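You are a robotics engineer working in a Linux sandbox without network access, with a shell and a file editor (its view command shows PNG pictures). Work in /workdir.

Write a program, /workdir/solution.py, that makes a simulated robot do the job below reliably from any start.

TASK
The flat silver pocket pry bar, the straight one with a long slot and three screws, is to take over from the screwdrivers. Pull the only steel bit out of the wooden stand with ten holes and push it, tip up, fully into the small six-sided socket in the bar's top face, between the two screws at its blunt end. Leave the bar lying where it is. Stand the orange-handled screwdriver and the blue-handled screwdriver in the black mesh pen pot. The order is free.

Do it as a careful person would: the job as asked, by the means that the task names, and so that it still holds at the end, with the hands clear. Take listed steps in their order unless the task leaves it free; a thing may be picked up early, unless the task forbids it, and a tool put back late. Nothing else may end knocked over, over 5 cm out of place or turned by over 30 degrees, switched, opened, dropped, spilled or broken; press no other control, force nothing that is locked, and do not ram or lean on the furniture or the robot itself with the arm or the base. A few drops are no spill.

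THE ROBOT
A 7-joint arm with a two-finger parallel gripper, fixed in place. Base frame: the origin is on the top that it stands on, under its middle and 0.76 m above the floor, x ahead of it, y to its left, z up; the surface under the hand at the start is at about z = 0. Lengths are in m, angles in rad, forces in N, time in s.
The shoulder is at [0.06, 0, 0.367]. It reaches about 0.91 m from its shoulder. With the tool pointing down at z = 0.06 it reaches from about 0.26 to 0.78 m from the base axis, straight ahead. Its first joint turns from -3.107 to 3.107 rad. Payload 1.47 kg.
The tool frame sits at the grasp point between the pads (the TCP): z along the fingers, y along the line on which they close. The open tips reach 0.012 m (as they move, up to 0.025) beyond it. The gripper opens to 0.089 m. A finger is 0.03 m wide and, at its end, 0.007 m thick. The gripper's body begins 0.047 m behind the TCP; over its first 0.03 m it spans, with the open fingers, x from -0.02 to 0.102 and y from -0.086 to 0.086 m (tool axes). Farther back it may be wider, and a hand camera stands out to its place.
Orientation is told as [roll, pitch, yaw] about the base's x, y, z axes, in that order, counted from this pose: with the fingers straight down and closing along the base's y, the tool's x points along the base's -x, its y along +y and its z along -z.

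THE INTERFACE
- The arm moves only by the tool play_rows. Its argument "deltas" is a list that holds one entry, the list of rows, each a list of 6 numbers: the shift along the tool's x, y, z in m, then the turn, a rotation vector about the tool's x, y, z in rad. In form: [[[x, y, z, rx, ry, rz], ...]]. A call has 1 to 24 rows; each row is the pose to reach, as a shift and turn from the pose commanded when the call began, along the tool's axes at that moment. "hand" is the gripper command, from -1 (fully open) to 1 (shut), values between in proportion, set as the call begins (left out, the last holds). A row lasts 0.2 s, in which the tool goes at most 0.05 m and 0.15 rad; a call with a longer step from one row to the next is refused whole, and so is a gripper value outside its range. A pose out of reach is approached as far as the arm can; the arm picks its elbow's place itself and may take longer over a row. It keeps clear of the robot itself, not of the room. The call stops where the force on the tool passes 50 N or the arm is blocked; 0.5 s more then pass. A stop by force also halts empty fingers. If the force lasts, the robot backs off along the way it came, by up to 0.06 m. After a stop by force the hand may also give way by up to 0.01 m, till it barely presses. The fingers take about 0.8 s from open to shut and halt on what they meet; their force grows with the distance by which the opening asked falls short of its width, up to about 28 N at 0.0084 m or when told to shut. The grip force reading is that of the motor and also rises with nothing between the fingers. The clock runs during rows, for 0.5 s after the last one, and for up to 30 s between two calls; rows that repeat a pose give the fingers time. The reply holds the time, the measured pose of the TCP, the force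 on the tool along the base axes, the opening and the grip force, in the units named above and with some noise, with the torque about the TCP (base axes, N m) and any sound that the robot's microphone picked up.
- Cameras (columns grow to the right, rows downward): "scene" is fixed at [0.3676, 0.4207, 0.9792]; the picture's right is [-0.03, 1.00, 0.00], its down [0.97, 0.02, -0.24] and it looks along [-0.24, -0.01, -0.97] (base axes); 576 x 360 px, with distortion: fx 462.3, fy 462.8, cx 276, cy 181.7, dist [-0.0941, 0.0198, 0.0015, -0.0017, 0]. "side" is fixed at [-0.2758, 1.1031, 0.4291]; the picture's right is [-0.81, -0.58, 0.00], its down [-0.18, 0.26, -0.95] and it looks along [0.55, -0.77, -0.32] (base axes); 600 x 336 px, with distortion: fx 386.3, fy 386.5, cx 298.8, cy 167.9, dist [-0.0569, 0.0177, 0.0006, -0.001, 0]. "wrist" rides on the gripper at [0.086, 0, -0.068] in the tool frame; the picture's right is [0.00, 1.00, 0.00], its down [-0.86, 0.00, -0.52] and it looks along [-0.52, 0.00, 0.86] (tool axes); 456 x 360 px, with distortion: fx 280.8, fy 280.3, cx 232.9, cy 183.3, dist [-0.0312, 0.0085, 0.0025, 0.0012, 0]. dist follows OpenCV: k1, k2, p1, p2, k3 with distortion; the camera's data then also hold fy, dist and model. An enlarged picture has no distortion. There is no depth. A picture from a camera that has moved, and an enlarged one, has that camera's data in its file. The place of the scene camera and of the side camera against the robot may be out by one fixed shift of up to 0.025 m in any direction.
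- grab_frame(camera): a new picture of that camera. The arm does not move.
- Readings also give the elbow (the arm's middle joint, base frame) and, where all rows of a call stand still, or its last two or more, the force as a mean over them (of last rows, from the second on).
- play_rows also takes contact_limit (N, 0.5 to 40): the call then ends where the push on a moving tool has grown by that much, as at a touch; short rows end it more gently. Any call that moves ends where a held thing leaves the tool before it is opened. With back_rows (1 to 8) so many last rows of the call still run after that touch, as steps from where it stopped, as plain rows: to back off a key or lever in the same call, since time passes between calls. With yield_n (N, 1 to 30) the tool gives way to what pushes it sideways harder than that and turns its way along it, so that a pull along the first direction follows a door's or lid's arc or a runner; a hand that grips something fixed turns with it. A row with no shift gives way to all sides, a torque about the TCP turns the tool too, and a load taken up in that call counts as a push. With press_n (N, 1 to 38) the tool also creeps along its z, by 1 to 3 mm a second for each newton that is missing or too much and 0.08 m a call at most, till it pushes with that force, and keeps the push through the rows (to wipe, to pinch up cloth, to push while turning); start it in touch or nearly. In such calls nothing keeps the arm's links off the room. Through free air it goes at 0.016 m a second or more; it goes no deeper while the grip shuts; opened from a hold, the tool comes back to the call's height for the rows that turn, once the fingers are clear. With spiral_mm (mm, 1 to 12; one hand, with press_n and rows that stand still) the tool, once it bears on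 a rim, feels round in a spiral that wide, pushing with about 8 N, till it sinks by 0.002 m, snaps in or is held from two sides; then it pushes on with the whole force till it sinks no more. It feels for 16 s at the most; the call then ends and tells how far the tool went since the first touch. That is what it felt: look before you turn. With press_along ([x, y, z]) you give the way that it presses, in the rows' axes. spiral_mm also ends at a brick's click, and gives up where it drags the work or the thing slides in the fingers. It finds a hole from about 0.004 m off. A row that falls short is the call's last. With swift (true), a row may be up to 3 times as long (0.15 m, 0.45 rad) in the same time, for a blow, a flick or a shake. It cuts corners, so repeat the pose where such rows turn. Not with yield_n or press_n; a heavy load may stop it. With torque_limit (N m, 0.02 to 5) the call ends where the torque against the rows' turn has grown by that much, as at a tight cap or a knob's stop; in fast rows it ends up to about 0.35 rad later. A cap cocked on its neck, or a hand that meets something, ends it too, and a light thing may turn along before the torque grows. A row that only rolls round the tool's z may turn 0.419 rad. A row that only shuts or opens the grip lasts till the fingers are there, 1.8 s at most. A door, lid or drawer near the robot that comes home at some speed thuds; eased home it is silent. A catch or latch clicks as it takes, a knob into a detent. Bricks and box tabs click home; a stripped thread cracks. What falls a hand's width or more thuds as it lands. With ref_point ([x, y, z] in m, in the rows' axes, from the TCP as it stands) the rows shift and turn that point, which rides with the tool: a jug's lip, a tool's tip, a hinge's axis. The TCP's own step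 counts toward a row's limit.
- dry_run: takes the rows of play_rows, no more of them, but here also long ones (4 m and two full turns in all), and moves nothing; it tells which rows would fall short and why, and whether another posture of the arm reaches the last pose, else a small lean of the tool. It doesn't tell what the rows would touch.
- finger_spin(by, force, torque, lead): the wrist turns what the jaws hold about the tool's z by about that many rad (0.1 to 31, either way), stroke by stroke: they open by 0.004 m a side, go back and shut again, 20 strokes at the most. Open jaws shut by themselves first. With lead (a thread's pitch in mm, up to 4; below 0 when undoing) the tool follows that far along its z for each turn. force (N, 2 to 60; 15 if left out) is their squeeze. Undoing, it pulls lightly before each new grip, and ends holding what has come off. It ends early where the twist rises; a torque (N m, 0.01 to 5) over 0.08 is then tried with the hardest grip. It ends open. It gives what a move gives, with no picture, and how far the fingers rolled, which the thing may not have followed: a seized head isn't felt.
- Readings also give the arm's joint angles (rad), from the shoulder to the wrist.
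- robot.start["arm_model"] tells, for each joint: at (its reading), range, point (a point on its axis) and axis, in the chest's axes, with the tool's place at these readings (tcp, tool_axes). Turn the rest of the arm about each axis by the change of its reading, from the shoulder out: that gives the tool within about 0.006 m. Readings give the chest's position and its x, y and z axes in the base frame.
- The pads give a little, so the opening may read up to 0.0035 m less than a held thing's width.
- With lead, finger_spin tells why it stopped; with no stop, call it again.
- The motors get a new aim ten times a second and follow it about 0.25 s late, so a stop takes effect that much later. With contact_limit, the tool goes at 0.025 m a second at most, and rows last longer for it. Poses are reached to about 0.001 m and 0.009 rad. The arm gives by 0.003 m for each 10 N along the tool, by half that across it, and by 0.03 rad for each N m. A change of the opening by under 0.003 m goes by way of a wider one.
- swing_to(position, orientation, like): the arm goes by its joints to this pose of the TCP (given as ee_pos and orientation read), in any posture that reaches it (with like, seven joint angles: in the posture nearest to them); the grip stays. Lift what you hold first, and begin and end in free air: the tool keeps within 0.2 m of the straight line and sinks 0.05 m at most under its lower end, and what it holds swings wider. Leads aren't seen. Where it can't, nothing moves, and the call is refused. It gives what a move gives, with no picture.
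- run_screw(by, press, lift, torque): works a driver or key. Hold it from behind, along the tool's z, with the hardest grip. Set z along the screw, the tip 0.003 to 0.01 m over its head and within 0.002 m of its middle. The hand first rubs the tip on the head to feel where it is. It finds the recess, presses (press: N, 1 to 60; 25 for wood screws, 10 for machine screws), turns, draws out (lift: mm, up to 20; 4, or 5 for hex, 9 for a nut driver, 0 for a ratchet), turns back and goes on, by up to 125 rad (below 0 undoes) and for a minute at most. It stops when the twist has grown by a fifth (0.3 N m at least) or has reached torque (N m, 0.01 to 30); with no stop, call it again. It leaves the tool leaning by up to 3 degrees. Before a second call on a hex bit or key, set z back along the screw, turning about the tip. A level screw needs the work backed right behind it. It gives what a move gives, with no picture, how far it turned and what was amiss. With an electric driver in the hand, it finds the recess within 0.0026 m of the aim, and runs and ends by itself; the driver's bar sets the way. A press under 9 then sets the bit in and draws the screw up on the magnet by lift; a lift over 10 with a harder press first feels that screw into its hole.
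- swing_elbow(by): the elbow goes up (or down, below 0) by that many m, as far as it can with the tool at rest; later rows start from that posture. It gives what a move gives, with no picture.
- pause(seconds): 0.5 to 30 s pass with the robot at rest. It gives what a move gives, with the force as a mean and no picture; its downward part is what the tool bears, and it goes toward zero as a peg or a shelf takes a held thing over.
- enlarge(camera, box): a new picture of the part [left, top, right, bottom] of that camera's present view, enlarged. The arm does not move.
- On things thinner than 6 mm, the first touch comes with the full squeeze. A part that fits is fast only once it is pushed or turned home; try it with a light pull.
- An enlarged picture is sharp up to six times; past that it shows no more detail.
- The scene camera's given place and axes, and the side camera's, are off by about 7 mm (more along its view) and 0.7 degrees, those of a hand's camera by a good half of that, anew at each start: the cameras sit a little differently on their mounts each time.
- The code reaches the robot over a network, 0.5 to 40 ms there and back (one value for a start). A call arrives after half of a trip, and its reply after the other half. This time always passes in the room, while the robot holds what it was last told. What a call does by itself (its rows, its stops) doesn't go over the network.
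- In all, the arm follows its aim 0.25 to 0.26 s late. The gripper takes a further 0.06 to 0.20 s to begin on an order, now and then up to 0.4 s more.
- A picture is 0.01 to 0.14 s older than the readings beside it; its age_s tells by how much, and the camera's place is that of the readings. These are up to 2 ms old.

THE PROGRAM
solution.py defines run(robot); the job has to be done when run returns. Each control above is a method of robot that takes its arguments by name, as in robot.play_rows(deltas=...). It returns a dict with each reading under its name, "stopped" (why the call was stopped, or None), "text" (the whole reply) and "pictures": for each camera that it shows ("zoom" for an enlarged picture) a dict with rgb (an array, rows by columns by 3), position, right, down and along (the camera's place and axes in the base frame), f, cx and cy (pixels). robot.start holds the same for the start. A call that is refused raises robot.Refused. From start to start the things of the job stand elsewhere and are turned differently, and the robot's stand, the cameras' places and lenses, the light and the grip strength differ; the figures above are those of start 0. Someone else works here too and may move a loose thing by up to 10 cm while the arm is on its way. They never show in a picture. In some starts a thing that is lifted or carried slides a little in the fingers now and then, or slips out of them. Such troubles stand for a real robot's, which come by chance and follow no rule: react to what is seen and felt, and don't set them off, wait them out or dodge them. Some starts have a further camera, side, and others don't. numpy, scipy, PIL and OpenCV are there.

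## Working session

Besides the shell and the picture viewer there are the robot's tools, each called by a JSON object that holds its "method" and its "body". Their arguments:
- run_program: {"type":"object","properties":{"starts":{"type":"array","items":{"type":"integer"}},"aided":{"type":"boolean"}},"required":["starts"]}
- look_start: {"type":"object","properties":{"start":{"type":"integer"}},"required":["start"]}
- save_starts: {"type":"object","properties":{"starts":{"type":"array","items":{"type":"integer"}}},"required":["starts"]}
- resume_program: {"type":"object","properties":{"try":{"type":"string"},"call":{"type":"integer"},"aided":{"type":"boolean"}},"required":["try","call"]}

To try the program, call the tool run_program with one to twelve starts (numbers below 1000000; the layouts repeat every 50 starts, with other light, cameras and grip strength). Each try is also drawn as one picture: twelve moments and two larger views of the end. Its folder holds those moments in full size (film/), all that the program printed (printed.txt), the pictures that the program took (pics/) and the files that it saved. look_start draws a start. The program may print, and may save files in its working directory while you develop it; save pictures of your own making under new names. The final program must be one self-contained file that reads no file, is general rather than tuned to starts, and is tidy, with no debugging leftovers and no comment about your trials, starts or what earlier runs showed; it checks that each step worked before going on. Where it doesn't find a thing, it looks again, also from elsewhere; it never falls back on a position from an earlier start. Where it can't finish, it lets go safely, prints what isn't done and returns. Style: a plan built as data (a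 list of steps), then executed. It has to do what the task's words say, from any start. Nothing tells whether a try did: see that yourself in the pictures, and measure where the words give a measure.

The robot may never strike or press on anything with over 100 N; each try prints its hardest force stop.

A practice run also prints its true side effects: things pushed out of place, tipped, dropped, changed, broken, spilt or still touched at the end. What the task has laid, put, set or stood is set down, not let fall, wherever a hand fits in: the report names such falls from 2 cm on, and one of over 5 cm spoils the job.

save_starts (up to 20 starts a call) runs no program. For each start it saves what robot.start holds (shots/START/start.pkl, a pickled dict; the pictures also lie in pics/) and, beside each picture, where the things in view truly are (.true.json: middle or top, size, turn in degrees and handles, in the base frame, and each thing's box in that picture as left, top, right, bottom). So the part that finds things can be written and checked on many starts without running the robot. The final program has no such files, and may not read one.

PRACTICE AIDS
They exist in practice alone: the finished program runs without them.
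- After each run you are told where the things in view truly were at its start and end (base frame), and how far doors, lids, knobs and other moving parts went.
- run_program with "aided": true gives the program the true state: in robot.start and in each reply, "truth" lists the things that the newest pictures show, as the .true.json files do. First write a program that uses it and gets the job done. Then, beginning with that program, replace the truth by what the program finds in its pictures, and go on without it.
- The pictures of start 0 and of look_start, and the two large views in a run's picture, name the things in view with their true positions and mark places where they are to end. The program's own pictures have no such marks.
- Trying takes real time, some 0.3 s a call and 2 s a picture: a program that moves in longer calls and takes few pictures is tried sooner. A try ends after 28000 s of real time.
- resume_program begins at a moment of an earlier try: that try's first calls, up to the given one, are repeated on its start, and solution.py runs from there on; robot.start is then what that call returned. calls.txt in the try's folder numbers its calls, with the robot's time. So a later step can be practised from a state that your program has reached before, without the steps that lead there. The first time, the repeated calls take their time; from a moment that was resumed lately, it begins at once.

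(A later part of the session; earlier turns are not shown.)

{"method": "run_program", "body": {"starts": [14], "aided": true}}

```text
start 14: the program ran to its end; ended at 6081 s after 2759 calls; force stops 0; side effects: none; picture: runs/029_start14/film.png
truly, at the start (base frame, m): size fifteen star bit middle [0.272, 0.293, 0.023], turned -45.0 degrees; pry bar side socket top [0.511, 0.341, 0.003], turned -137.0 degrees; cross screwdriver middle [0.622, 0.321, 0.011], turned -53.0 degrees; pen pot middle [0.324, 0.1, 0.049], turned -12.0 degrees; flat screwdriver middle [0.545, 0.165, 0.011], turned -111.0 degrees; bit stand middle [0.281, 0.284, 0.01], turned -135.0 degrees; cross bit middle [0.455, 0.289, 0.006], turned -137.0 degrees; pocket pry bar middle [0.472, 0.305, 0.004], turned -137.0 degrees; pry bar cover plate middle [0.481, 0.314, 0.008], turned -137.0 degrees; flat bit middle [0.48, 0.313, 0.006], turned -137.0 degrees
truly, at the end (base frame, m): size fifteen star bit middle [0.262, 0.263, 0.022], turned -73.0 degrees; pry bar side socket top [0.511, 0.341, 0.003], turned -137.0 degrees; cross screwdriver middle [0.622, 0.321, 0.011], turned -53.0 degrees; pen pot middle [0.324, 0.1, 0.049], turned -12.0 degrees; flat screwdriver middle [0.545, 0.165, 0.011], turned -111.0 degrees; tin lid middle [0.262, -0.332, 0.057], turned -135.0 degrees; magnetic bit handle middle [0.218, -0.127, 0.011], turned -44.0 degrees; left cross screw middle [0.15, -0.17, 0.018], turned -129.0 degrees; right cross screw middle [0.135, -0.189, 0.018], turned -129.0 degrees; lever-lid tin middle [0.262, -0.332, 0.029], turned -135.0 degrees; left slotted screw middle [0.12, -0.207, 0.017], turned -129.0 degrees; screw test block middle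 [0.127, -0.198, 0.01], turned -129.0 degrees; right slotted screw middle [0.105, -0.226, 0.017], turned -129.0 degrees; threadlocker cap middle [0.534, -0.223, 0.067], turned -125.0 degrees; marker pen middle [0.099, -0.311, 0.009], turned -43.0 degrees; threadlocker stick middle [0.534, -0.223, 0.034], turned -125.0 degrees
truly, parts that move: calliper slide slides from 0 (shut) to 100 (open) mm: -0 at the start, -0 to -0 on the way, -0 at the end
seat the bit in the pry bar's socket: the upright bit slipped out of the fingers
seat the bit in the pry bar's socket: the bit is not to be seen
seat the bit in the pry bar's socket: the bit is not to be seen
seat the bit in the pry bar's socket: the bit is not to be seen
seat the bit in the pry bar's socket: the bit is not to be seen
seat the bit in the pry bar's socket: the bit is not to be seen
seat the bit in the pry bar's socket: the bit is not to be seen
seat the bit in the pry bar's socket: the bit is not to be seen
seat the bit in the pry bar's socket: the bit is not to be seen
seat the bit in the pry bar's socket: the bit is not to be seen
seat the bit in the pry bar's socket: no clear way to the lying bit
seat the bit in the pry bar's socket: no clear way to the lying bit
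Not done: seat the bit in the pry bar's socket
real 6674s, 1233 pictures
```

```bash
cd /workdir && ls && ls dev src && wc -l src/* && cat dev/b.sh && ls runs | tail -20
```

```text
dev
pics
runs
shots
solution.py
src
start0
dev:
b.sh
base.py
drop.py
ed.py
endgrip.py
ex1.py
ex10.py
ex11.py
ex12.py
ex13.py
ex14.py
ex2.py
ex3.py
ex4.py
ex5.py
ex6.py
ex7.py
ex8.py
ex9.py
g.sh
lib.py
m.py
mont.py
o1.txt
o2.txt
o3.txt
pull.py
scene0.png
scene1.png
scene2.png
src_021
summ.py
t1.py
t10.py
t11.py
t12.py
t13.py
t14.py
t15.py
t16.py
t17.py
t18.py
t2.py
t20.py
t21.py
t22.py
t23.py
t24.py
t25.py
t26.py
t3.py
t4.py
t5.py
t6.py
t7.py
t8.py
t9.py
tr.py
v.png
v2.png
wrap.py

src:
00_head.py
10_geometry.py
20_arm.py
25_grips.py
30_vision.py
40_eyes.py
45_hand.py
50_job.py
55_plan.py
   56 src/00_head.py
  112 src/10_geometry.py
  215 src/20_arm.py
   93 src/25_grips.py
  207 src/30_vision.py
  269 src/40_eyes.py
  137 src/45_hand.py
  287 src/50_job.py
   46 src/55_plan.py
 1422 total
#!/bin/bash
# dev build: b.sh [extra files]; final build: b.sh final
cd /workdir
if [ "$1" = final ]; then cat src/[0-5]*.py | grep -v '# dev$' > solution.py; else cat src/[0-5]*.py "$@" dev/wrap.py > solution.py; fi
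python -c "import ast;ast.parse(open('solution.py').read())" && wc -l solution.py
022_start7
022_start8
023_start2
024_start11
024_start2
024_start7
025_start0
025_start12
025_start4
025_start9
026_start0
026_start12
026_start9
027_start10
027_start13
027_start3
028_start10
028_start13
028_start3
029_start14
```

```bash
cd /workdir && cat src/00_head.py src/10_geometry.py src/20_arm.py
```

```text
"""Seat the steel bit in the pry bar's socket and stand the two screwdrivers in the pen pot.

Things are found by matching their outlines in top-down maps made from the cameras' pictures: roughly with
the scene camera, then closely with the wrist camera. Hand poses are chosen from many candidates by reach
and clearance. The job is the list of steps in PLAN; every step is checked and, if need be, done again.
Lengths are in m, angles in rad, forces in N.
"""
from collections import namedtuple
from contextlib import suppress
from itertools import product

import cv2
import numpy as np
from scipy.optimize import least_squares
from scipy.spatial import ConvexHull
from scipy.spatial.distance import cdist
from scipy.spatial.transform import Rotation

# The hand and the arm.
FULL_OPEN = 0.089
FINGER_REACH = 0.025        # finger tips beyond the TCP, with the jaws nearly shut
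FINGER_HALF_WIDTH = 0.015
FINGER_THICKNESS = 0.007
STRETCHED = 0.5             # elbow angle below which the arm counts as fully stretched

# The things of the job.
STAND_TOP = 0.019
STAND_HOLES = np.array([(0.024 * i, y, 0.0) for i in range(-2, 3) for y in (0.013, -0.013)])
BIT_LENGTH = 0.025
BIT_RADIUS = 0.0032         # to its flats
BIT_MIDDLE = np.array([BIT_LENGTH / 2, 0.0, 0.0])      # of a lying bit, whose x runs from its foot to its tip
BIT_SUNK = 0.009            # depth of the stand's holes
BIT_OUT = 0.0096            # how far the held bit's foot stands out beyond the finger tips
BAR_TOP = 0.0095
SOCKET = np.array([0.053, 0.0, 0.0])
SOCKET_MOUTH = 0.0075       # across flats
SOCKET_FLOOR = 0.0028
SEATED = 0.001              # how far a seated bit's tip may be seen from its place
DRIVER_AXIS = 0.0115        # height of a lying screwdriver's axis
DRIVER_TIP = 0.086          # from its middle
DRIVER_PROFILE = np.array([(-0.086, 0.008), (-0.081, 0.0125), (-0.033, 0.0128), (-0.017, 0.0092), (-0.007, 0.009),
                           (0.002, 0.011), (0.006, 0.011), (0.0061, 0.003), (0.086, 0.003)])
POT_HEIGHT = 0.098
POT_RADIUS = 0.04
POT_FLOOR = 0.006

Grip = namedtuple("Grip", "pose opening widths")    # the tool in the thing's frame, the opening before and its range after
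Hold = namedtuple("Hold", "grips part margin")      # alike grips, the shape of what they take and the least gap to other things
Held = namedtuple("Held", "name pose grip")         # with the thing's pose in the tool frame
Step = namedtuple("Step", "title actions check subject")


class Snag(Exception):
    """Something did not work out as intended; the step may be tried again."""


UP = np.array([0.0, 0.0, 1.0])
TOOL_DOWN = np.diag([-1.0, 1.0, -1.0])


def unit(v):
    return v / np.linalg.norm(v, axis=-1, keepdims=True)


def heading(angle):
    """Level unit vector(s) at an angle from the base's x."""
    return np.stack([np.cos(angle), np.sin(angle), np.zeros_like(angle)], -1)


def bearing(v):
    return np.arctan2(v[..., 1], v[..., 0])


def wrap(angle, period=2 * np.pi):
    return (angle + period / 2) % period - period / 2


def turn(axis, angle):
    return Rotation.from_rotvec(np.asarray(axis) * np.asarray(angle)[..., None]).as_matrix()


def pose(position, axes):
    T = np.eye(4)
    T[:3, :3], T[:3, 3] = axes, position
    return T


def frame(position, x, z):
    return pose(position, np.c_[x, np.cross(z, x), z])


def shifted(T, by):
    return pose(T[:3, 3] + by, T[:3, :3])


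def carry(T, points):
    """Points given in the frame(s) T, expressed in the frame that T is given in."""
    return np.asarray(points) @ np.swapaxes(T[..., :3, :3], -1, -2) + (T[..., None, :3, 3] if T.ndim > 2 else T[:3, 3])


def level(position, z, yaw=0.0):
    """A thing's frame, flat at a height."""
    return pose([position[0], position[1], z], turn(UP, yaw))


def onto_level(origin, through, z):
    """Where the lines from an origin through points meet a height."""
    return origin + (through - origin) * (z - origin[..., 2:]) / (through - origin)[..., 2:]


def upright(position, yaw):
    """Tool pose with the fingers straight down."""
    return pose(position, turn(UP, yaw) @ TOOL_DOWN)


class Kinematics:
    """Batched forward and inverse kinematics, built from the robot's own arm model."""

    def __init__(self, start):
        model = start["arm_model"]
        chest = pose(start["chest position"], np.array(start["chest axes"]).T)
        self.zero = np.array(model["at"])
        self.low, self.high = np.array(model["range"]).T
        self.points = carry(chest, model["point"])
        self.axes = unit(np.array(model["axis"]) @ chest[:3, :3].T)
        self.tool = chest @ pose(model["tcp"], Rotation.from_matrix(np.array(model["tool_axes"]).T).as_matrix())
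        self.shoulder = self.points[1]

    def forward(self, q):
        """Tool poses, joint points and joint axes for joint angles of shape (n, 7)."""
        R, p = np.tile(np.eye(3), (len(q), 1, 1)), np.zeros((len(q), 3))
        points, axes = [], []
        for j in range(7):
            points.append(R @ self.points[j] + p)
            axes.append(R @ self.axes[j])
            R = R @ turn(self.axes[j], q[:, j] - self.zero[j])
            p = points[j] - R @ self.points[j]
        T = np.tile(np.eye(4), (len(q), 1, 1))
        T[:, :3, :3], T[:, :3, 3] = R @ self.tool[:3, :3], R @ self.tool[:3, 3] + p
        return T, np.stack(points, 1), np.stack(axes, 1)

    def solve(self, targets, q=None, rounds=30):
        """Joint angles for tool poses (n, 4, 4) and whether each is met; elbow up unless seeds are given."""
        fresh = q is None
        if fresh:
            q = np.tile([0.0, 0.5, 0.0, 1.7, 0.0, 0.9, 0.0], (len(targets), 1))
            q[:, 0] = bearing(targets[:, :3, 3] - 0.2 * targets[:, :3, 2] - self.shoulder)
            spin = np.swapaxes(self.forward(q)[0][:, :3, :3], 1, 2) @ targets[:, :3, :3]
            q[:, 6] = np.arctan2(spin[:, 1, 0] - spin[:, 0, 1], spin[:, 0, 0] + spin[:, 1, 1])
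        for i in range(rounds + 1):
            T, points, axes = self.forward(q)
            twist = Rotation.from_matrix(targets[:, :3, :3] @ np.swapaxes(T[:, :3, :3], 1, 2)).as_rotvec()
            error = np.c_[targets[:, :3, 3] - T[:, :3, 3], 0.3 * twist]
            if i == rounds:
                break
            J = np.swapaxes(np.concatenate([np.cross(axes, T[:, None, :3, 3] - points), 0.3 * axes], 2), 1, 2)
            inverse = np.swapaxes(J, 1, 2) @ np.linalg.inv(J @ np.swapaxes(J, 1, 2) + 3e-4 * np.eye(6))
            drift = np.zeros_like(q)
            if fresh and i < rounds - 8:
                drift[:, [2, 4]] = -q[:, [2, 4]] * [0.25, 0.1]
            step = drift + (inverse @ (error - (J @ drift[..., None])[..., 0])[..., None])[..., 0]
            q = q + step / np.maximum(1, np.abs(step).max(1, keepdims=True) / 0.4)
            if fresh:
                q[:, 6] = wrap(q[:, 6])
            q[:, :6] = np.clip(q[:, :6], self.low[:6] + 0.05, self.high[:6] - 0.05)
            q[:, 3] = np.maximum(q[:, 3], STRETCHED)
        inside = (q[:, 6] > self.low[6] + 0.1) & (q[:, 6] < self.high[6] - 0.1)
        return q, inside & (np.linalg.norm(error, axis=1) < 0.001)


class Arm:
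    """The robot's controls, in terms of tool poses in the base frame."""

    def __init__(self, robot):
        self.robot = robot
        self.model = Kinematics(robot.start)
        self.bias = np.zeros(3)     # from the position readings to the wrist camera's account of the same place
        self.note(robot.start)

    def note(self, reply):
        self.reply = reply
        self.pose = pose(reply["ee_pos"] + self.bias, Rotation.from_euler("xyz", reply["orientation"]).as_matrix() @ TOOL_DOWN)
        self.joints = np.array(reply["joint angles"])
        self.opening = reply["opening"]

    def play(self, rows, **options):
        self.note(self.robot.play_rows(deltas=[np.asarray(rows, float).tolist()], **options))

    def offset(self, target):
        relative = np.linalg.inv(self.pose) @ target
        return np.r_[relative[:3, 3], Rotation.from_matrix(relative[:3, :3]).as_rotvec()]

    def move(self, target, step=0.02, **options):
        """Straight to a pose, by rows of at most `step`; tells whether the move was stopped."""
        for _ in range(8):
            whole = self.offset(target)
            count = int(max(np.linalg.norm(whole[:3]) / step, np.linalg.norm(whole[3:]) / 0.1)) + 1
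            self.play([whole * (i + 1) / count for i in range(min(count, 24))], **options)
            if self.reply["stopped"] or count <= 24:
                break
        return bool(self.reply["stopped"])

    def reach(self, target, step=0.02, **options):
        """A move that has to arrive."""
        self.move(target, step, **options)
        if np.linalg.norm(self.offset(target)[:3]) > 0.005:
            raise Snag("a move ended short: %s" % (self.reply["stopped"] or "out of reach"))

    def touch(self, target, step=0.001, force=2.5):
        """Feel toward a pose; tells whether something was touched."""
        return self.move(target, step, contact_limit=force)

    def aim(self, point, goal, within, tries=10):
        """Bring a point that rides with the tool over a goal; the joints move in small steps, so this may take a few tries."""
        for _ in range(tries):
            miss = (goal - carry(self.pose, point)) * [1, 1, 0]
            if np.linalg.norm(miss) < within:
                return
            self.play([np.r_[miss @ self.pose[:3, :3], 0, 0, 0]] * 2)

    def rise(self, by, step=0.02):
        self.move(shifted(self.pose, by * UP), step)

    def grip(self, width):
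        self.play(np.zeros((3, 6)), hand=float(np.clip(1 - 2 * width / FULL_OPEN, -1, 1)))
        if width > 0 and abs(self.opening - width) > 0.004 or width <= 0:
            self.play(np.zeros((3, 6)))

    def rest(self, seconds=0.5):
        """Stand still; gives the mean force on the tool."""
        self.note(self.robot.pause(seconds=seconds))
        return np.array(self.reply.get("mean force", self.reply["wrist_force"]))

    def can_follow(self, poses):
        reply = self.robot.dry_run(deltas=[[self.offset(T).tolist() for T in poses]])
        return "would fall short" not in reply["text"]

    def swing(self, joints):
        """By the joints to a posture, in pieces short enough to keep the tool near a straight line."""
        start = self.joints
        pieces = int(np.abs((joints - start) * [1, 1, 1, 1, 0.7, 0.7, 0.3]).max() / 0.9) + 1
        for i in range(pieces):
            q = start + (joints - start) * (i + 1) / pieces
            T = self.model.forward(q[None])[0][0]
            angles = Rotation.from_matrix(T[:3, :3] @ TOOL_DOWN).as_euler("xyz")
            self.note(self.robot.swing_to(position=T[:3, 3].tolist(), orientation=angles.tolist(), like=q.tolist()))
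            if self.reply["stopped"]:
                raise Snag("a swing was stopped: %s" % self.reply["stopped"])


def balls(points, radius):
    points = np.atleast_2d(points)
    return np.c_[points, np.broadcast_to(radius, len(points))]


def placed(T, spheres):
    return np.c_[carry(T, spheres[:, :3]), spheres[:, 3]]


def ring(radius, z, count):
    return heading(np.linspace(0, 2 * np.pi, count, endpoint=False)) * radius + z * UP


def driver_radius(x):
    return np.interp(x, *DRIVER_PROFILE.T)


def hand_balls(opening):
    """The hand as spheres in the tool frame: (fingers, everything behind them)."""
    y = opening / 2
    fingers = [(x, s * (y + r), z, r) for s in (-1, 1) for x in (-0.011, 0, 0.011)
               for z, r in ((0.021, 0.004), (0.01, 0.005), (-0.003, 0.006), (-0.016, 0.007))]
    links = [(0, s * out, z, r) for s in (-1, 1) for out, z, r in ((y + 0.014, -0.028, 0.016), (0.7 * y + 0.038, -0.055, 0.019))]
    palm = [(x, s * out, z, r) for s in (-1, 1) for x, out, z, r in (
        (0, 0.009, -0.066, 0.025), (0, 0.03, -0.068, 0.026), (0, 0.024, -0.1, 0.032), (0, 0.016, -0.135, 0.039),
        (0, 0.045, -0.168, 0.014), (-0.047, 0.011, -0.091, 0.012), (-0.047, 0.011, -0.112, 0.012))]
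    wrist = [(0, 0, -0.175, 0.042), (0, 0, -0.215, 0.042), (0, 0, -0.26, 0.045), (0.092, 0, -0.081, 0.023), (0.06, 0, -0.108, 0.014)]
    return np.array(fingers), np.array(links + palm + wrist)


_along = np.linspace(-0.078, 0.083, 15)
DRIVER_BALLS = balls(np.outer(_along, [1, 0, 0]), driver_radius(_along))
BULK = {
    "stand": balls([(x, y, -0.008) for x in np.linspace(-0.057, 0.057, 13) for y in np.linspace(-0.021, 0.021, 4)], 0.009),
    "bar": np.vstack([balls([(x, 0, -0.005) for x in np.linspace(-0.07, 0.07, 13)], 0.009), balls(SOCKET + 0.013 * UP, 0.006)]),
    "pot": balls(np.vstack([ring(POT_RADIUS - 0.002, z, 28) for z in (-0.002, -0.025, -0.05)]), 0.002),
    "upright bit": balls([(0, 0, z) for z in (0.004, 0.012, 0.021)], 0.004),
    "lying bit": balls([(x, 0, 0) for x in (0.008, 0.014, 0.021)], 0.004),
    **{name: DRIVER_BALLS for name in ("orange", "blue", "orange in pot", "blue in pot")},
}
MOUNT = np.vstack([
    balls([(x, y, 0.05) for x in np.linspace(-0.09, 0.09, 5) for y in np.linspace(-0.09, 0.17, 6)], 0.06),
    balls([(-0.105, 0.17, z) for z in np.arange(0.1, 0.95, 0.05)], 0.045),
    balls([(0.06, 0.0, z) for z in (0.15, 0.22, 0.29, 0.36)], 0.075),
])


class Planner:
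    """Chooses among hand paths by reach and clearance, and takes the arm to their starts."""

    def __init__(self, arm, things):
        self.arm, self.things = arm, things
        self.load = np.zeros((0, 4))                # what the hand holds, as spheres in the tool frame
        self.area = np.array([[0.0, 0.0, 1.0]])     # half-planes round the part of the table that is free of clutter

    def outside(self, points):
        """How far points lie outside the work area."""
        return (points[..., :2] @ self.area[:, :2].T + self.area[:, 2]).max(-1)

    def obstacles(self, without=()):
        return np.vstack([MOUNT] + [placed(T, BULK[name]) for name, T in self.things.items() if name not in without])

    def clearance(self, q, opening, without=(), floor=-1.0):
        """Least gap for each posture: to the known things and, for all but the fingers, to any clutter round the work area."""
        T, points, _ = self.arm.model.forward(q)
        fingers, body = hand_balls(opening)
        front = np.vstack([fingers, self.load])
        forearm = [points[:, 3] + (points[:, 5] - points[:, 3]) * t for t in (0.4, 0.7, 1.0)]
        centres = np.concatenate([carry(T, front[:, :3]), carry(T, body[:, :3]), np.stack(forearm, 1)], 1)
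        radii = np.r_[front[:, 3], body[:, 3], [0.055] * 3]
        lowest = np.clip(0.006 + 0.6 * self.outside(centres), 0.0, 0.09)
        lowest[:, :len(front)] = floor
        gaps = centres[..., 2] - radii - lowest
        others = self.obstacles(without)
        for i in range(len(radii)):
            gaps[:, i] = np.minimum(gaps[:, i], (cdist(centres[:, i], others[:, :3]) - others[:, 3]).min(1) - radii[i])
        return gaps.min(1)

    def rank(self, paths, costs, opening, without=(), margin=0.003, comfort=0.02):
        """(total cost, index, first posture) of the paths that can be followed, best first."""
        if not len(paths):
            return []
        paths, costs = np.array(paths), np.array(costs, float)
        alive = np.arange(len(paths))
        gap, strain = np.full(len(paths), comfort), np.zeros(len(paths))
        q = first = None
        for k in range(paths.shape[1]):
            if not len(alive):
                return []
            before = q
            q, good = self.arm.model.solve(paths[alive, k], q, 30 if q is None else 10)
            first = q if first is None else first
            for posture in [q] if before is None else [q, (q + before) / 2]:
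                gap[alive] = np.minimum(gap[alive], self.clearance(posture, opening, without))
            awkward = (np.maximum(0.8 - q[:, 3], 0) + np.maximum(q[:, 3] - 2.7, 0) + np.maximum(np.abs(q[:, 6]) - 2.7, 0)
                       + np.maximum(np.abs(q[:, 5] - 0.9) - 0.9, 0) + 0.2 * np.abs(q[:, 2]) + 0.1 * np.abs(q[:, 4]))
            strain[alive] = np.maximum(strain[alive], awkward)
            good &= gap[alive] > margin
            alive, q = alive[good], q[good]
        total = (costs[alive] + 1.5 * strain[alive] + 2 * (1 - gap[alive] / comfort)
                 + 0.06 * np.linalg.norm(first[alive] - self.arm.joints, axis=1))
        return [(total[i], alive[i], first[alive[i]]) for i in np.argsort(total)]

    def route(self, goal):
        """Postures on the way to a goal: direct if that is clear, else with the arm lifted about its shoulder."""
        start, opening = self.arm.joints, self.arm.opening
        lift = np.array([0, -1.0, 0, 0, 0, 0, 0])
        ends = np.array([start, goal])
        front = np.vstack([hand_balls(opening)[0], self.load])
        lowest = (carry(self.arm.model.forward(ends)[0], front[:, :3])[..., 2] - front[:, 3]).min()
        needed = min(0.02, self.clearance(ends, opening).min() - 0.002)
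        floor = min(0.07, lowest - 0.01) - needed
        for a, b in sorted(product((0, 0.15, 0.3, 0.5), repeat=2), key=lambda ab: sum(ab) + np.count_nonzero(ab)):
            stops = [start + a * lift] * (a > 0) + [goal + b * lift] * (b > 0) + [goal]
            way = np.vstack([np.linspace(p, q, 16) for p, q in zip([start] + stops, stops)])
            if self.clearance(way, opening, floor=floor).min() > needed:
                return stops
        return None

    def go(self, paths, costs, opening, what, **limits):
        """Take the arm to the start of the best path that can be followed; gives that path's index."""
        for _, index, q in self.rank(paths, costs, opening, **limits)[:8]:
            stops = self.route(q)
            if stops is None:
                continue
            try:
                for stop in stops:
                    self.arm.swing(stop)
            except self.arm.robot.Refused:
                continue
            if len(paths[index]) == 1 or self.arm.can_follow(paths[index][1:]):
                return index
        raise Snag("no clear way to %s" % what)
```

```bash
cd /workdir && cat src/25_grips.py src/30_vision.py
```

```text
def side_grip(x, height, opening, widths, slant=0.0, flip=1, roll=0.0):
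    """A grip across a lying rod whose axis is `height` over the lowest place that the fingers may go.

    The fingers point down and by `slant` toward the rod's tip; with flip 1 the camera is on the tip's side.
    """
    R = turn([1, 0, 0], roll) @ turn([0, 1, 0], -slant) @ np.diag([flip, -flip, -1.0])
    corner = FINGER_HALF_WIDTH * abs(R[2, 0]) + (opening / 2 + FINGER_THICKNESS) * abs(R[2, 1])
    beyond = (corner - height) / R[2, 2]
    return Grip(pose([x, 0, 0] + (beyond - FINGER_REACH) * R[:, 2], R), opening, widths)


def handle_grip(x=-0.05, **angles):
    return side_grip(x, DRIVER_AXIS - 0.0015, 0.042, (0.017, 0.03), **angles)


def shaft_grip(x, **angles):
    return side_grip(x, DRIVER_AXIS - 0.0015, 0.015, (0.002, 0.009), **angles)


UPRIGHT_BIT_GRIP = Grip(upright((BIT_OUT + FINGER_REACH) * UP, 0.0), 0.018, (0.004, 0.009))
LYING_BIT_GRIP = side_grip(0.008 + FINGER_HALF_WIDTH, BIT_RADIUS, 0.018, (0.004, 0.009))
BIT_GRIPS = [side_grip(x, BIT_RADIUS, 0.014, (0.002, 0.009), slant, flip) for slant, x, flip
             in product((0, -0.3, 0.3, -0.55, 0.55), (0.009, 0.022, -0.006), (1, -1)) if slant == 0 or x == 0.009]
END_GRIPS = [Grip(pose(BIT_MIDDLE + [0, y, FINGER_REACH - BIT_RADIUS], turn(UP, yaw) @ TOOL_DOWN), 0.033, (0.02, 0.027))
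             for y, yaw in product((0, 0.009, -0.009, 0.0115, -0.0115, 0.013, -0.013), (np.pi / 2, -np.pi / 2))]
POT_GRIPS = [handle_grip(slant=slant) for slant in (0.55, 0.48, 0.65, 0.75)]
HANDLE_GRIPS = [handle_grip(slant=slant, flip=flip) for slant in (0, -0.25, 0.25, -0.5, 0.5, -0.7) for flip in (1, -1)]
SHAFT_GRIPS = [shaft_grip(x, slant=slant, flip=flip, roll=roll) for x, roll, slant, flip
               in product((0.028, 0.05), (0, -0.3, 0.3, -0.5, 0.5, -0.62, 0.62), (0, -0.25, 0.25, -0.5, 0.5), (1, -1))
               if abs(roll) + abs(slant) < 0.8]
RESTING = {     # the best grip on a thing, and the height of its frame, when it rests on the table
    "upright bit": (UPRIGHT_BIT_GRIP, 0.0),
    "lying bit": (LYING_BIT_GRIP, BIT_RADIUS),
    "orange": (POT_GRIPS[0], DRIVER_AXIS),
    "blue": (POT_GRIPS[0], DRIVER_AXIS),
}
ENTRY_TILT = 0.3
SLIDE_WAYS = [(0.0, 0.0), (np.pi / 3, 0.8), (-np.pi / 3, 0.8), (2 * np.pi / 3, 1.2), (-2 * np.pi / 3, 1.2)]    # with their costs


def approach(T):
    """The path to a tool pose, along the fingers."""
    return [shifted(T, -back * T[:3, 2]) for back in (0.06, 0.03, 0.0)]


def middle_of(name, T):
    """The middle of the bit, lying or upright at a pose."""
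    return carry(T, BIT_MIDDLE if name == "lying bit" else BIT_LENGTH / 2 * UP)


def bit_pose(place, foot, yaw, ahead=UP, tilt=0.0):
    """The tool pose that has the held bit's foot, a point in the tool frame, at a place and its tip tilted ahead."""
    R = turn(np.cross(UP, ahead), tilt) @ turn(UP, yaw) @ TOOL_DOWN
    return pose(place - R @ foot, R)


def bit_stances(stand):
    """Poses in which a bit that was picked up lying stands on the stand's top, between the holes, and their costs.

    The hand is then nearly level. The bit leans away from it, to keep the hand off the table, by less than would topple it.
    """
    poses, costs = [], []
    spots = carry(stand, [(x, y, 0) for x in (-0.036, -0.012, 0.012, 0.036) for y in (-0.02, 0, 0.02)] + [(-0.057, 0, 0), (0.057, 0, 0)])
    for spot, angle, lean in product(spots, np.arange(36) * np.pi / 18, (0.2, 0.23)):
        axes = turn(UP, angle) @ turn([0, 1, 0], lean - np.pi / 2)
        poses.append(pose(spot + BIT_RADIUS * np.sin(lean) * UP, axes))
        costs.append(10 * (lean - 0.2) + 10 * np.linalg.norm(spot - stand[:3, 3]))
    return poses, costs


def leaning_driver(pot, side, lean, skew=0.0, spin=0.0, neck=0.024):
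    """The pose of a screwdriver that stands tip down in the pot, its neck near the rim on one side."""
    axis = np.cos(lean) * UP + np.sin(lean) * heading(side + skew)
    tip = pot[:3, 3] + neck * heading(side) - axis * (POT_HEIGHT - POT_FLOOR) / axis[2]
    back = -heading(side + skew + spin)
    return frame(tip + DRIVER_TIP * axis, -axis, unit(back - (back @ axis) * axis))


def pot_paths(pot, inside):
    """Ways to stand a held screwdriver in the pot, as tool paths (look, over the rim, half way, floor) and their costs."""
    paths, costs = [], []
    for side, lean, skew, spin in product(np.arange(12) * np.pi / 6, (0.4, 0.3, 0.2), (0, -0.5, 0.5), (0, -0.6, 0.6)):
        driver = leaning_driver(pot, side, lean, skew, spin)
        end = driver @ np.linalg.inv(inside)
        if -end[2, 2] < 0.64:       # the camera has to look down on the rim
            continue
        entry = shifted(end, (POT_HEIGHT + 0.02) * UP - 0.03 * driver[:3, 0] * [1, 1, 0])
        look = shifted(entry, -0.125 * unit(end[:3, 2] * [1, 1, 0]))
        paths.append([look, entry, shifted(end, (entry - end)[:3, 3] / 2), end])
        costs.append(1.5 * (0.4 - lean) + 0.8 * abs(skew) + 0.5 * abs(spin))
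    return paths, costs


def project(K, camera, points):
    local = carry(np.linalg.inv(camera), points) @ K.T
    return local[..., :2] / np.maximum(local[..., 2:], 1e-6)


class View:
    """A picture with its camera's pose (x right, y down, z along the view), as given and as corrected."""

    def __init__(self, picture, correction=np.eye(4)):
        self.rgb = picture["rgb"].astype(np.float32)
        self.size = np.array(self.rgb.shape[1::-1])
        self.given = pose(picture["position"], np.c_[picture["right"], picture["down"], picture["along"]])
        self.camera = self.given @ correction
        self.K = np.array([[picture["f"], 0, picture["cx"]], [0, picture["f"], picture["cy"]], [0, 0, 1]])

    def flatten(self, plane, half, pitch):
        """The picture laid onto a frame's x-y plane, `half` cells to each side, and which cells it covers."""
        local = np.linalg.inv(self.camera) @ plane
        cells = np.array([[pitch, 0, -half * pitch], [0, pitch, -half * pitch], [0, 0, 1]])
        H, size = self.K @ local[:3, [0, 1, 3]] @ cells, (2 * half + 1,) * 2
        shrink = pitch * self.K[0, 0] / np.linalg.norm(local[:3, 3])
        rgb = cv2.GaussianBlur(self.rgb, (0, 0), 0.4 * shrink) if shrink > 1.2 else self.rgb
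        flags = cv2.WARP_INVERSE_MAP | cv2.INTER_LINEAR
        covered = cv2.warpPerspective(np.ones(rgb.shape[:2], np.float32), H, size, flags=flags)
        return cv2.warpPerspective(rgb, H, size, flags=flags, borderMode=cv2.BORDER_REPLICATE), covered

    def stands_out(self, colour, points, radius):
        """How much more of a colour there is within a radius of each point than farther out."""
        size = self.K[0, 0] * radius / np.linalg.norm(points - self.camera[:3, 3], axis=-1).mean()
        share = colour(self.rgb).astype(np.float32)
        cells = np.clip(project(self.K, self.camera, points), 0, self.size - 1).astype(int)
        return (blur(share, 0.5 * size) - blur(share, 3 * size))[cells[..., 1], cells[..., 0]]

    def cover(self, *bodies):
        """Where in the picture the convex bodies are that sets of points span."""
        mask = np.zeros(self.rgb.shape[:2], np.uint8)
        for points in bodies:
            corners = np.clip(project(self.K, self.camera, points), -5000, 5000)
            cv2.fillConvexPoly(mask, cv2.convexHull(np.rint(corners).astype(np.int32)), 1)
        return mask > 0

    def specks(self, where, count):
        """Points on the lines of sight through the most marked small light spots in a part of the picture."""
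        level, disc = blur(np.sqrt(self.rgb[..., 2]), 1), cv2.getStructuringElement(cv2.MORPH_ELLIPSE, (17, 17))
        around = cv2.dilate(cv2.erode(np.where(where, level, level.max()), disc) * where, disc)
        peaks, points = blur((level - around) * where, 3), []
        while len(points) < count and peaks.max() > 0.9:
            pixel = cv2.minMaxLoc(peaks)[3]
            log('speck %.2f' % peaks.max(), pixel)  # dev
            points.append(carry(self.camera, np.linalg.solve(self.K, [*pixel, 1])))
            cv2.circle(peaks, pixel, 26, 0, -1)
        return points


def blur(image, sigma):
    return cv2.GaussianBlur(image, (0, 0), sigma)


def edge_field(rgb):
    """Edge directions as (cos, sin) of twice their angle: about 1 long on a clean edge of either polarity."""
    level = blur(np.sqrt(rgb + 6) / 4.5, 0.8)
    gx, gy = cv2.Sobel(level, cv2.CV_32F, 1, 0) / 8, cv2.Sobel(level, cv2.CV_32F, 0, 1) / 8
    energy = (gx * gx + gy * gy).mean(2)
    field = np.dstack([(gx * gx - gy * gy).mean(2), 2 * (gx * gy).mean(2)])
    return field / (0.5 * energy + 1.3 * blur(energy, 2.5) + 0.012 ** 2)[..., None]


def tint(hue, spread, saturation):
    def share(rgb):
        h, s, v = cv2.split(cv2.cvtColor(blur(rgb, 0.8) / 255, cv2.COLOR_RGB2HSV))
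        return (np.clip(2 - np.abs(wrap(h - hue, 360)) / spread, 0, 1) * np.clip((s - saturation) / 0.15, 0, 1)
                * np.clip(v / 0.06 - 0.5, 0, 1))
    return share


def light(rgb):
    level = rgb.min(2)
    return np.tanh((level - blur(level, 12)) / 40)


def circle(radius, x=0.0, y=0.0, corners=32):
    return ring(radius, 0, corners)[:, :2] + (x, y)


def box(left, right, half_width):
    return np.array([(left, -half_width), (right, -half_width), (right, half_width), (left, half_width)])


def stroke(points):
    """An open line, as a polygon that goes there and back."""
    return np.vstack([points, points[-2:0:-1]])


def mirrored(profile):
    return np.vstack([profile, profile[::-1] * [1, -1]])


class Shape:
    """A thing seen from above, as marks (height, colour or None for an outline, polygons) that all have to show."""

    def __init__(self, period, *marks):
        self.period, self.marks = period, marks
        self.reach = max(np.linalg.norm(polygon, axis=1).max() for mark in marks for polygon in mark[2])

    def extent(self, T, margin=0.0):
        """Points that span the shape, with a margin, at a pose."""
        points = np.vstack([np.c_[p, np.full(len(p), z)] for z, _, polygons in self.marks for p in polygons])
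        return (carry(T, points) + ring(margin, 0, 4)[:, None]).reshape(-1, 3)

    def stencil(self, mark, yaw, half, pitch):
        _, colour, polygons = mark
        polygons = [polygon @ turn(UP, yaw)[:2, :2].T / pitch + half for polygon in polygons]
        image = np.zeros((2 * half + 1, 2 * half + 1, 1 if colour else 2), np.float32)
        if colour:
            inside = cv2.fillPoly(image[..., 0], [np.rint(p * 16).astype(np.int32) for p in polygons], 1, shift=4)
            around = cv2.dilate(inside, np.ones((7, 7))) - cv2.dilate(inside, np.ones((3, 3)))
            return (inside / inside.sum() - around / around.sum())[..., None]
        starts = np.vstack(polygons)
        sides = np.vstack([np.roll(polygon, -1, 0) for polygon in polygons]) - starts
        lengths = np.linalg.norm(sides, axis=1)
        side = np.repeat(np.arange(len(sides)), np.ceil(lengths).astype(int))
        counts = np.bincount(side)[side]
        points = starts[side] + sides[side] * ((np.arange(len(side)) - np.searchsorted(side, side) + 0.5) / counts)[:, None]
        values = -heading(2 * bearing(sides))[side, :2] * (lengths[side] / counts / lengths.sum())[:, None]
        cells, rest = points.astype(int), points % 1
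        for step in product((0, 1), repeat=2):
            share = np.abs(1 - np.array(step) - rest).prod(1, keepdims=True)
            np.add.at(image, (cells[:, 1] + step[1], cells[:, 0] + step[0]), values * share)
        return image

    def scores(self, view, plane, span, pitch, yaws, pool=1):
        """The fit at each yaw and each cell within `span` cells of the plane's origin; a cell is `pool` pitches wide."""
        half = int(self.reach / pitch / pool) + 5
        total = np.ones((len(yaws), 2 * span + 1, 2 * span + 1), np.float32)
        for mark in self.marks:
            rgb, covered = view.flatten(shifted(plane, mark[0] * plane[:3, 2]), (span + half) * pool, pitch)
            layer = (np.atleast_3d((mark[1] or edge_field)(rgb)) * covered[..., None]).astype(np.float32)
            layer = np.atleast_3d(blur(layer, 0.4 * pool)[::pool, ::pool] if pool > 1 else layer).copy()
            for i, yaw in enumerate(yaws):
                total[i] *= np.maximum(cv2.matchTemplate(layer, self.stencil(mark, yaw, half, pitch * pool), cv2.TM_CCORR), 0.02)
        return total ** (1 / len(self.marks))

    def search(self, view, plane, radius, pitch, swing=np.pi, count=1):
        """The best fits near a pose and in its plane, as (score, pose)."""
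        pool = 2 if radius > 25 * pitch else 1
        cell = pool * pitch
        step, span = 2 * cell / self.reach, int(radius / cell) + 1
        if swing >= self.period / 2:
            yaws = np.linspace(0, self.period, int(self.period / step) + 1, endpoint=False)
        else:
            yaws = np.arange(-np.ceil(swing / step), np.ceil(swing / step) + 1) * step
        total = self.scores(view, plane, span, pitch, yaws, pool)
        best, fits = total.max(0), []
        for _ in range(count):
            row, column = np.unravel_index(best.argmax(), best.shape)
            guess = pose([(column - span) * cell, (row - span) * cell, 0], turn(UP, yaws[total[:, row, column].argmax()]))
            fits.append(self.polish(view, plane @ guess, pitch, pool + 1))
            cv2.circle(best, (int(column), int(row)), int(0.6 * self.reach / cell), -1, -1)
        return sorted(fits, key=lambda fit: -fit[0])

    def polish(self, view, plane, pitch, span):
        step = pitch / self.reach
        total = self.scores(view, plane, span, pitch, np.arange(-span, span + 1) * step if self.period else np.zeros(1))
        top = np.array(np.unravel_index(total.argmax(), total.shape))
        place = top - (np.array(total.shape) - 1) / 2
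        for axis, ahead in enumerate(np.eye(3, dtype=int)):
            if 0 < top[axis] < total.shape[axis] - 1:
                a, b, c = (total[tuple(top + k * ahead)] for k in (-1, 0, 1))
                place[axis] += (a - c) / (2 * (a - 2 * b + c) - 1e-9)
        return float(total.max()), plane @ pose([place[2] * pitch, place[1] * pitch, 0], turn(UP, place[0] * step))


COLOURS = {"orange": tint(12, 9, 0.45), "blue": tint(212, 28, 0.2)}
HANDLES = {name: Shape(2 * np.pi, (0, None, [mirrored(DRIVER_PROFILE[:7])]), (0, colour, [mirrored(DRIVER_PROFILE[:4])]))
           for name, colour in COLOURS.items()}
SHAFT = Shape(2 * np.pi, (0, None, [box(0.006, DRIVER_TIP, 0.003)]))
RIM = Shape(0, (0, None, [circle(POT_RADIUS)]))
BAR_OUTLINE = np.array([(-63, 9), (-63, -9), (30, -9), (78, -9), (78, -2.5), (67.3, -2.5), (67.3, 2.5), (78, 2.5), (78, 9),
                        (47.3, 9), (48.8, 5.8), (47, 3.3), (43, 1.6), (32, 9)]) / 1000
BAR_SCREWS = [circle(0.0041, -0.049), circle(0.0041, 0.0365, -0.001), circle(0.0041, 0.0616)]
BAR_SLOT = box(-0.037, 0.024, 0.004)
HEXAGON = circle(SOCKET_MOUTH / np.sqrt(3), corners=6)[:, ::-1]
SHAPES = {
    "stand": Shape(np.pi, (0, None, [box(-0.064, 0.064, 0.028)]), (0, None, [circle(0.0041, x, y) for x, y, _ in STAND_HOLES])),
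    "bar": Shape(2 * np.pi, (0, None, [BAR_OUTLINE]), (0, light, [box(-0.063, 0.007, 0.009)]),
                 (0, light, [box(0.007, 0.078, 0.009)]),
                 (0, None, [box(x, x, 0.008) for x in (-0.078, -0.063, 0.078)]),
                 (0, None, BAR_SCREWS + [HEXAGON + SOCKET[:2], BAR_SLOT])),
    "pot": Shape(0, *RIM.marks, (POT_FLOOR - POT_HEIGHT, None, [circle(POT_RADIUS - 0.001)])),
    **{name: Shape(2 * np.pi, *handle.marks, *SHAFT.marks) for name, handle in HANDLES.items()},
}
BIT_EDGES = [(BIT_RADIUS, [(0, 0.00183), (0.011, 0.00183)]), (0, [(0.0145, 0.0029), (0.02, 0.0016)]),
             (0, [(0.02, 0.0016), (BIT_LENGTH, 0.0016)])]       # of the top flat, the taper and the tip, with their heights
LYING_BIT = Shape(2 * np.pi, *[(z, None, [np.array(edge) * [1, side]]) for z, edge in BIT_EDGES for side in (1, -1)],
                  (0, None, [np.array([(0, y), (0.011, y)]) for y in (0.00355, -0.00355)]),
                  (BIT_RADIUS, None, [box(0, 0, 0.0018)]), (0.0012, None, [box(BIT_LENGTH, BIT_LENGTH, 0.0012)]))
UPRIGHT_BIT = Shape(0, *[(z, None, [circle(radius)]) for z, radius in ((0, 0.0034), (0.011, 0.0034), (BIT_LENGTH, 0.0016))])
BAR_DETAILS = Shape(2 * np.pi, *[(0, None, [polygon]) for polygon in [*BAR_SCREWS, BAR_SLOT, stroke(BAR_OUTLINE[3:9]), stroke(BAR_OUTLINE[9:])]])
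HOLE = Shape(0, (0, None, [circle(0.0041)]))
STAR = Shape(np.pi / 3, (0, None, [circle(1, corners=24) * np.tile([0.00172, 0.00145, 0.00125, 0.00145], 6)[:, None]]))
FOOT = Shape(0, (0, None, [stroke(0.0034 * heading(np.linspace(-0.9, 0.9, 9))[:, :2])]))
MOUTH = Shape(np.pi / 3, (0, None, [HEXAGON]))
BLUNT_END = Shape(2 * np.pi, (0, None, [screw - SOCKET[:2] for screw in BAR_SCREWS[1:]]),
                  (0, None, [stroke(BAR_OUTLINE[2:]) - SOCKET[:2]]))
LEVELS = {"stand": STAND_TOP, "bar": BAR_TOP, "pot": POT_HEIGHT, "orange": DRIVER_AXIS, "blue": DRIVER_AXIS}
```

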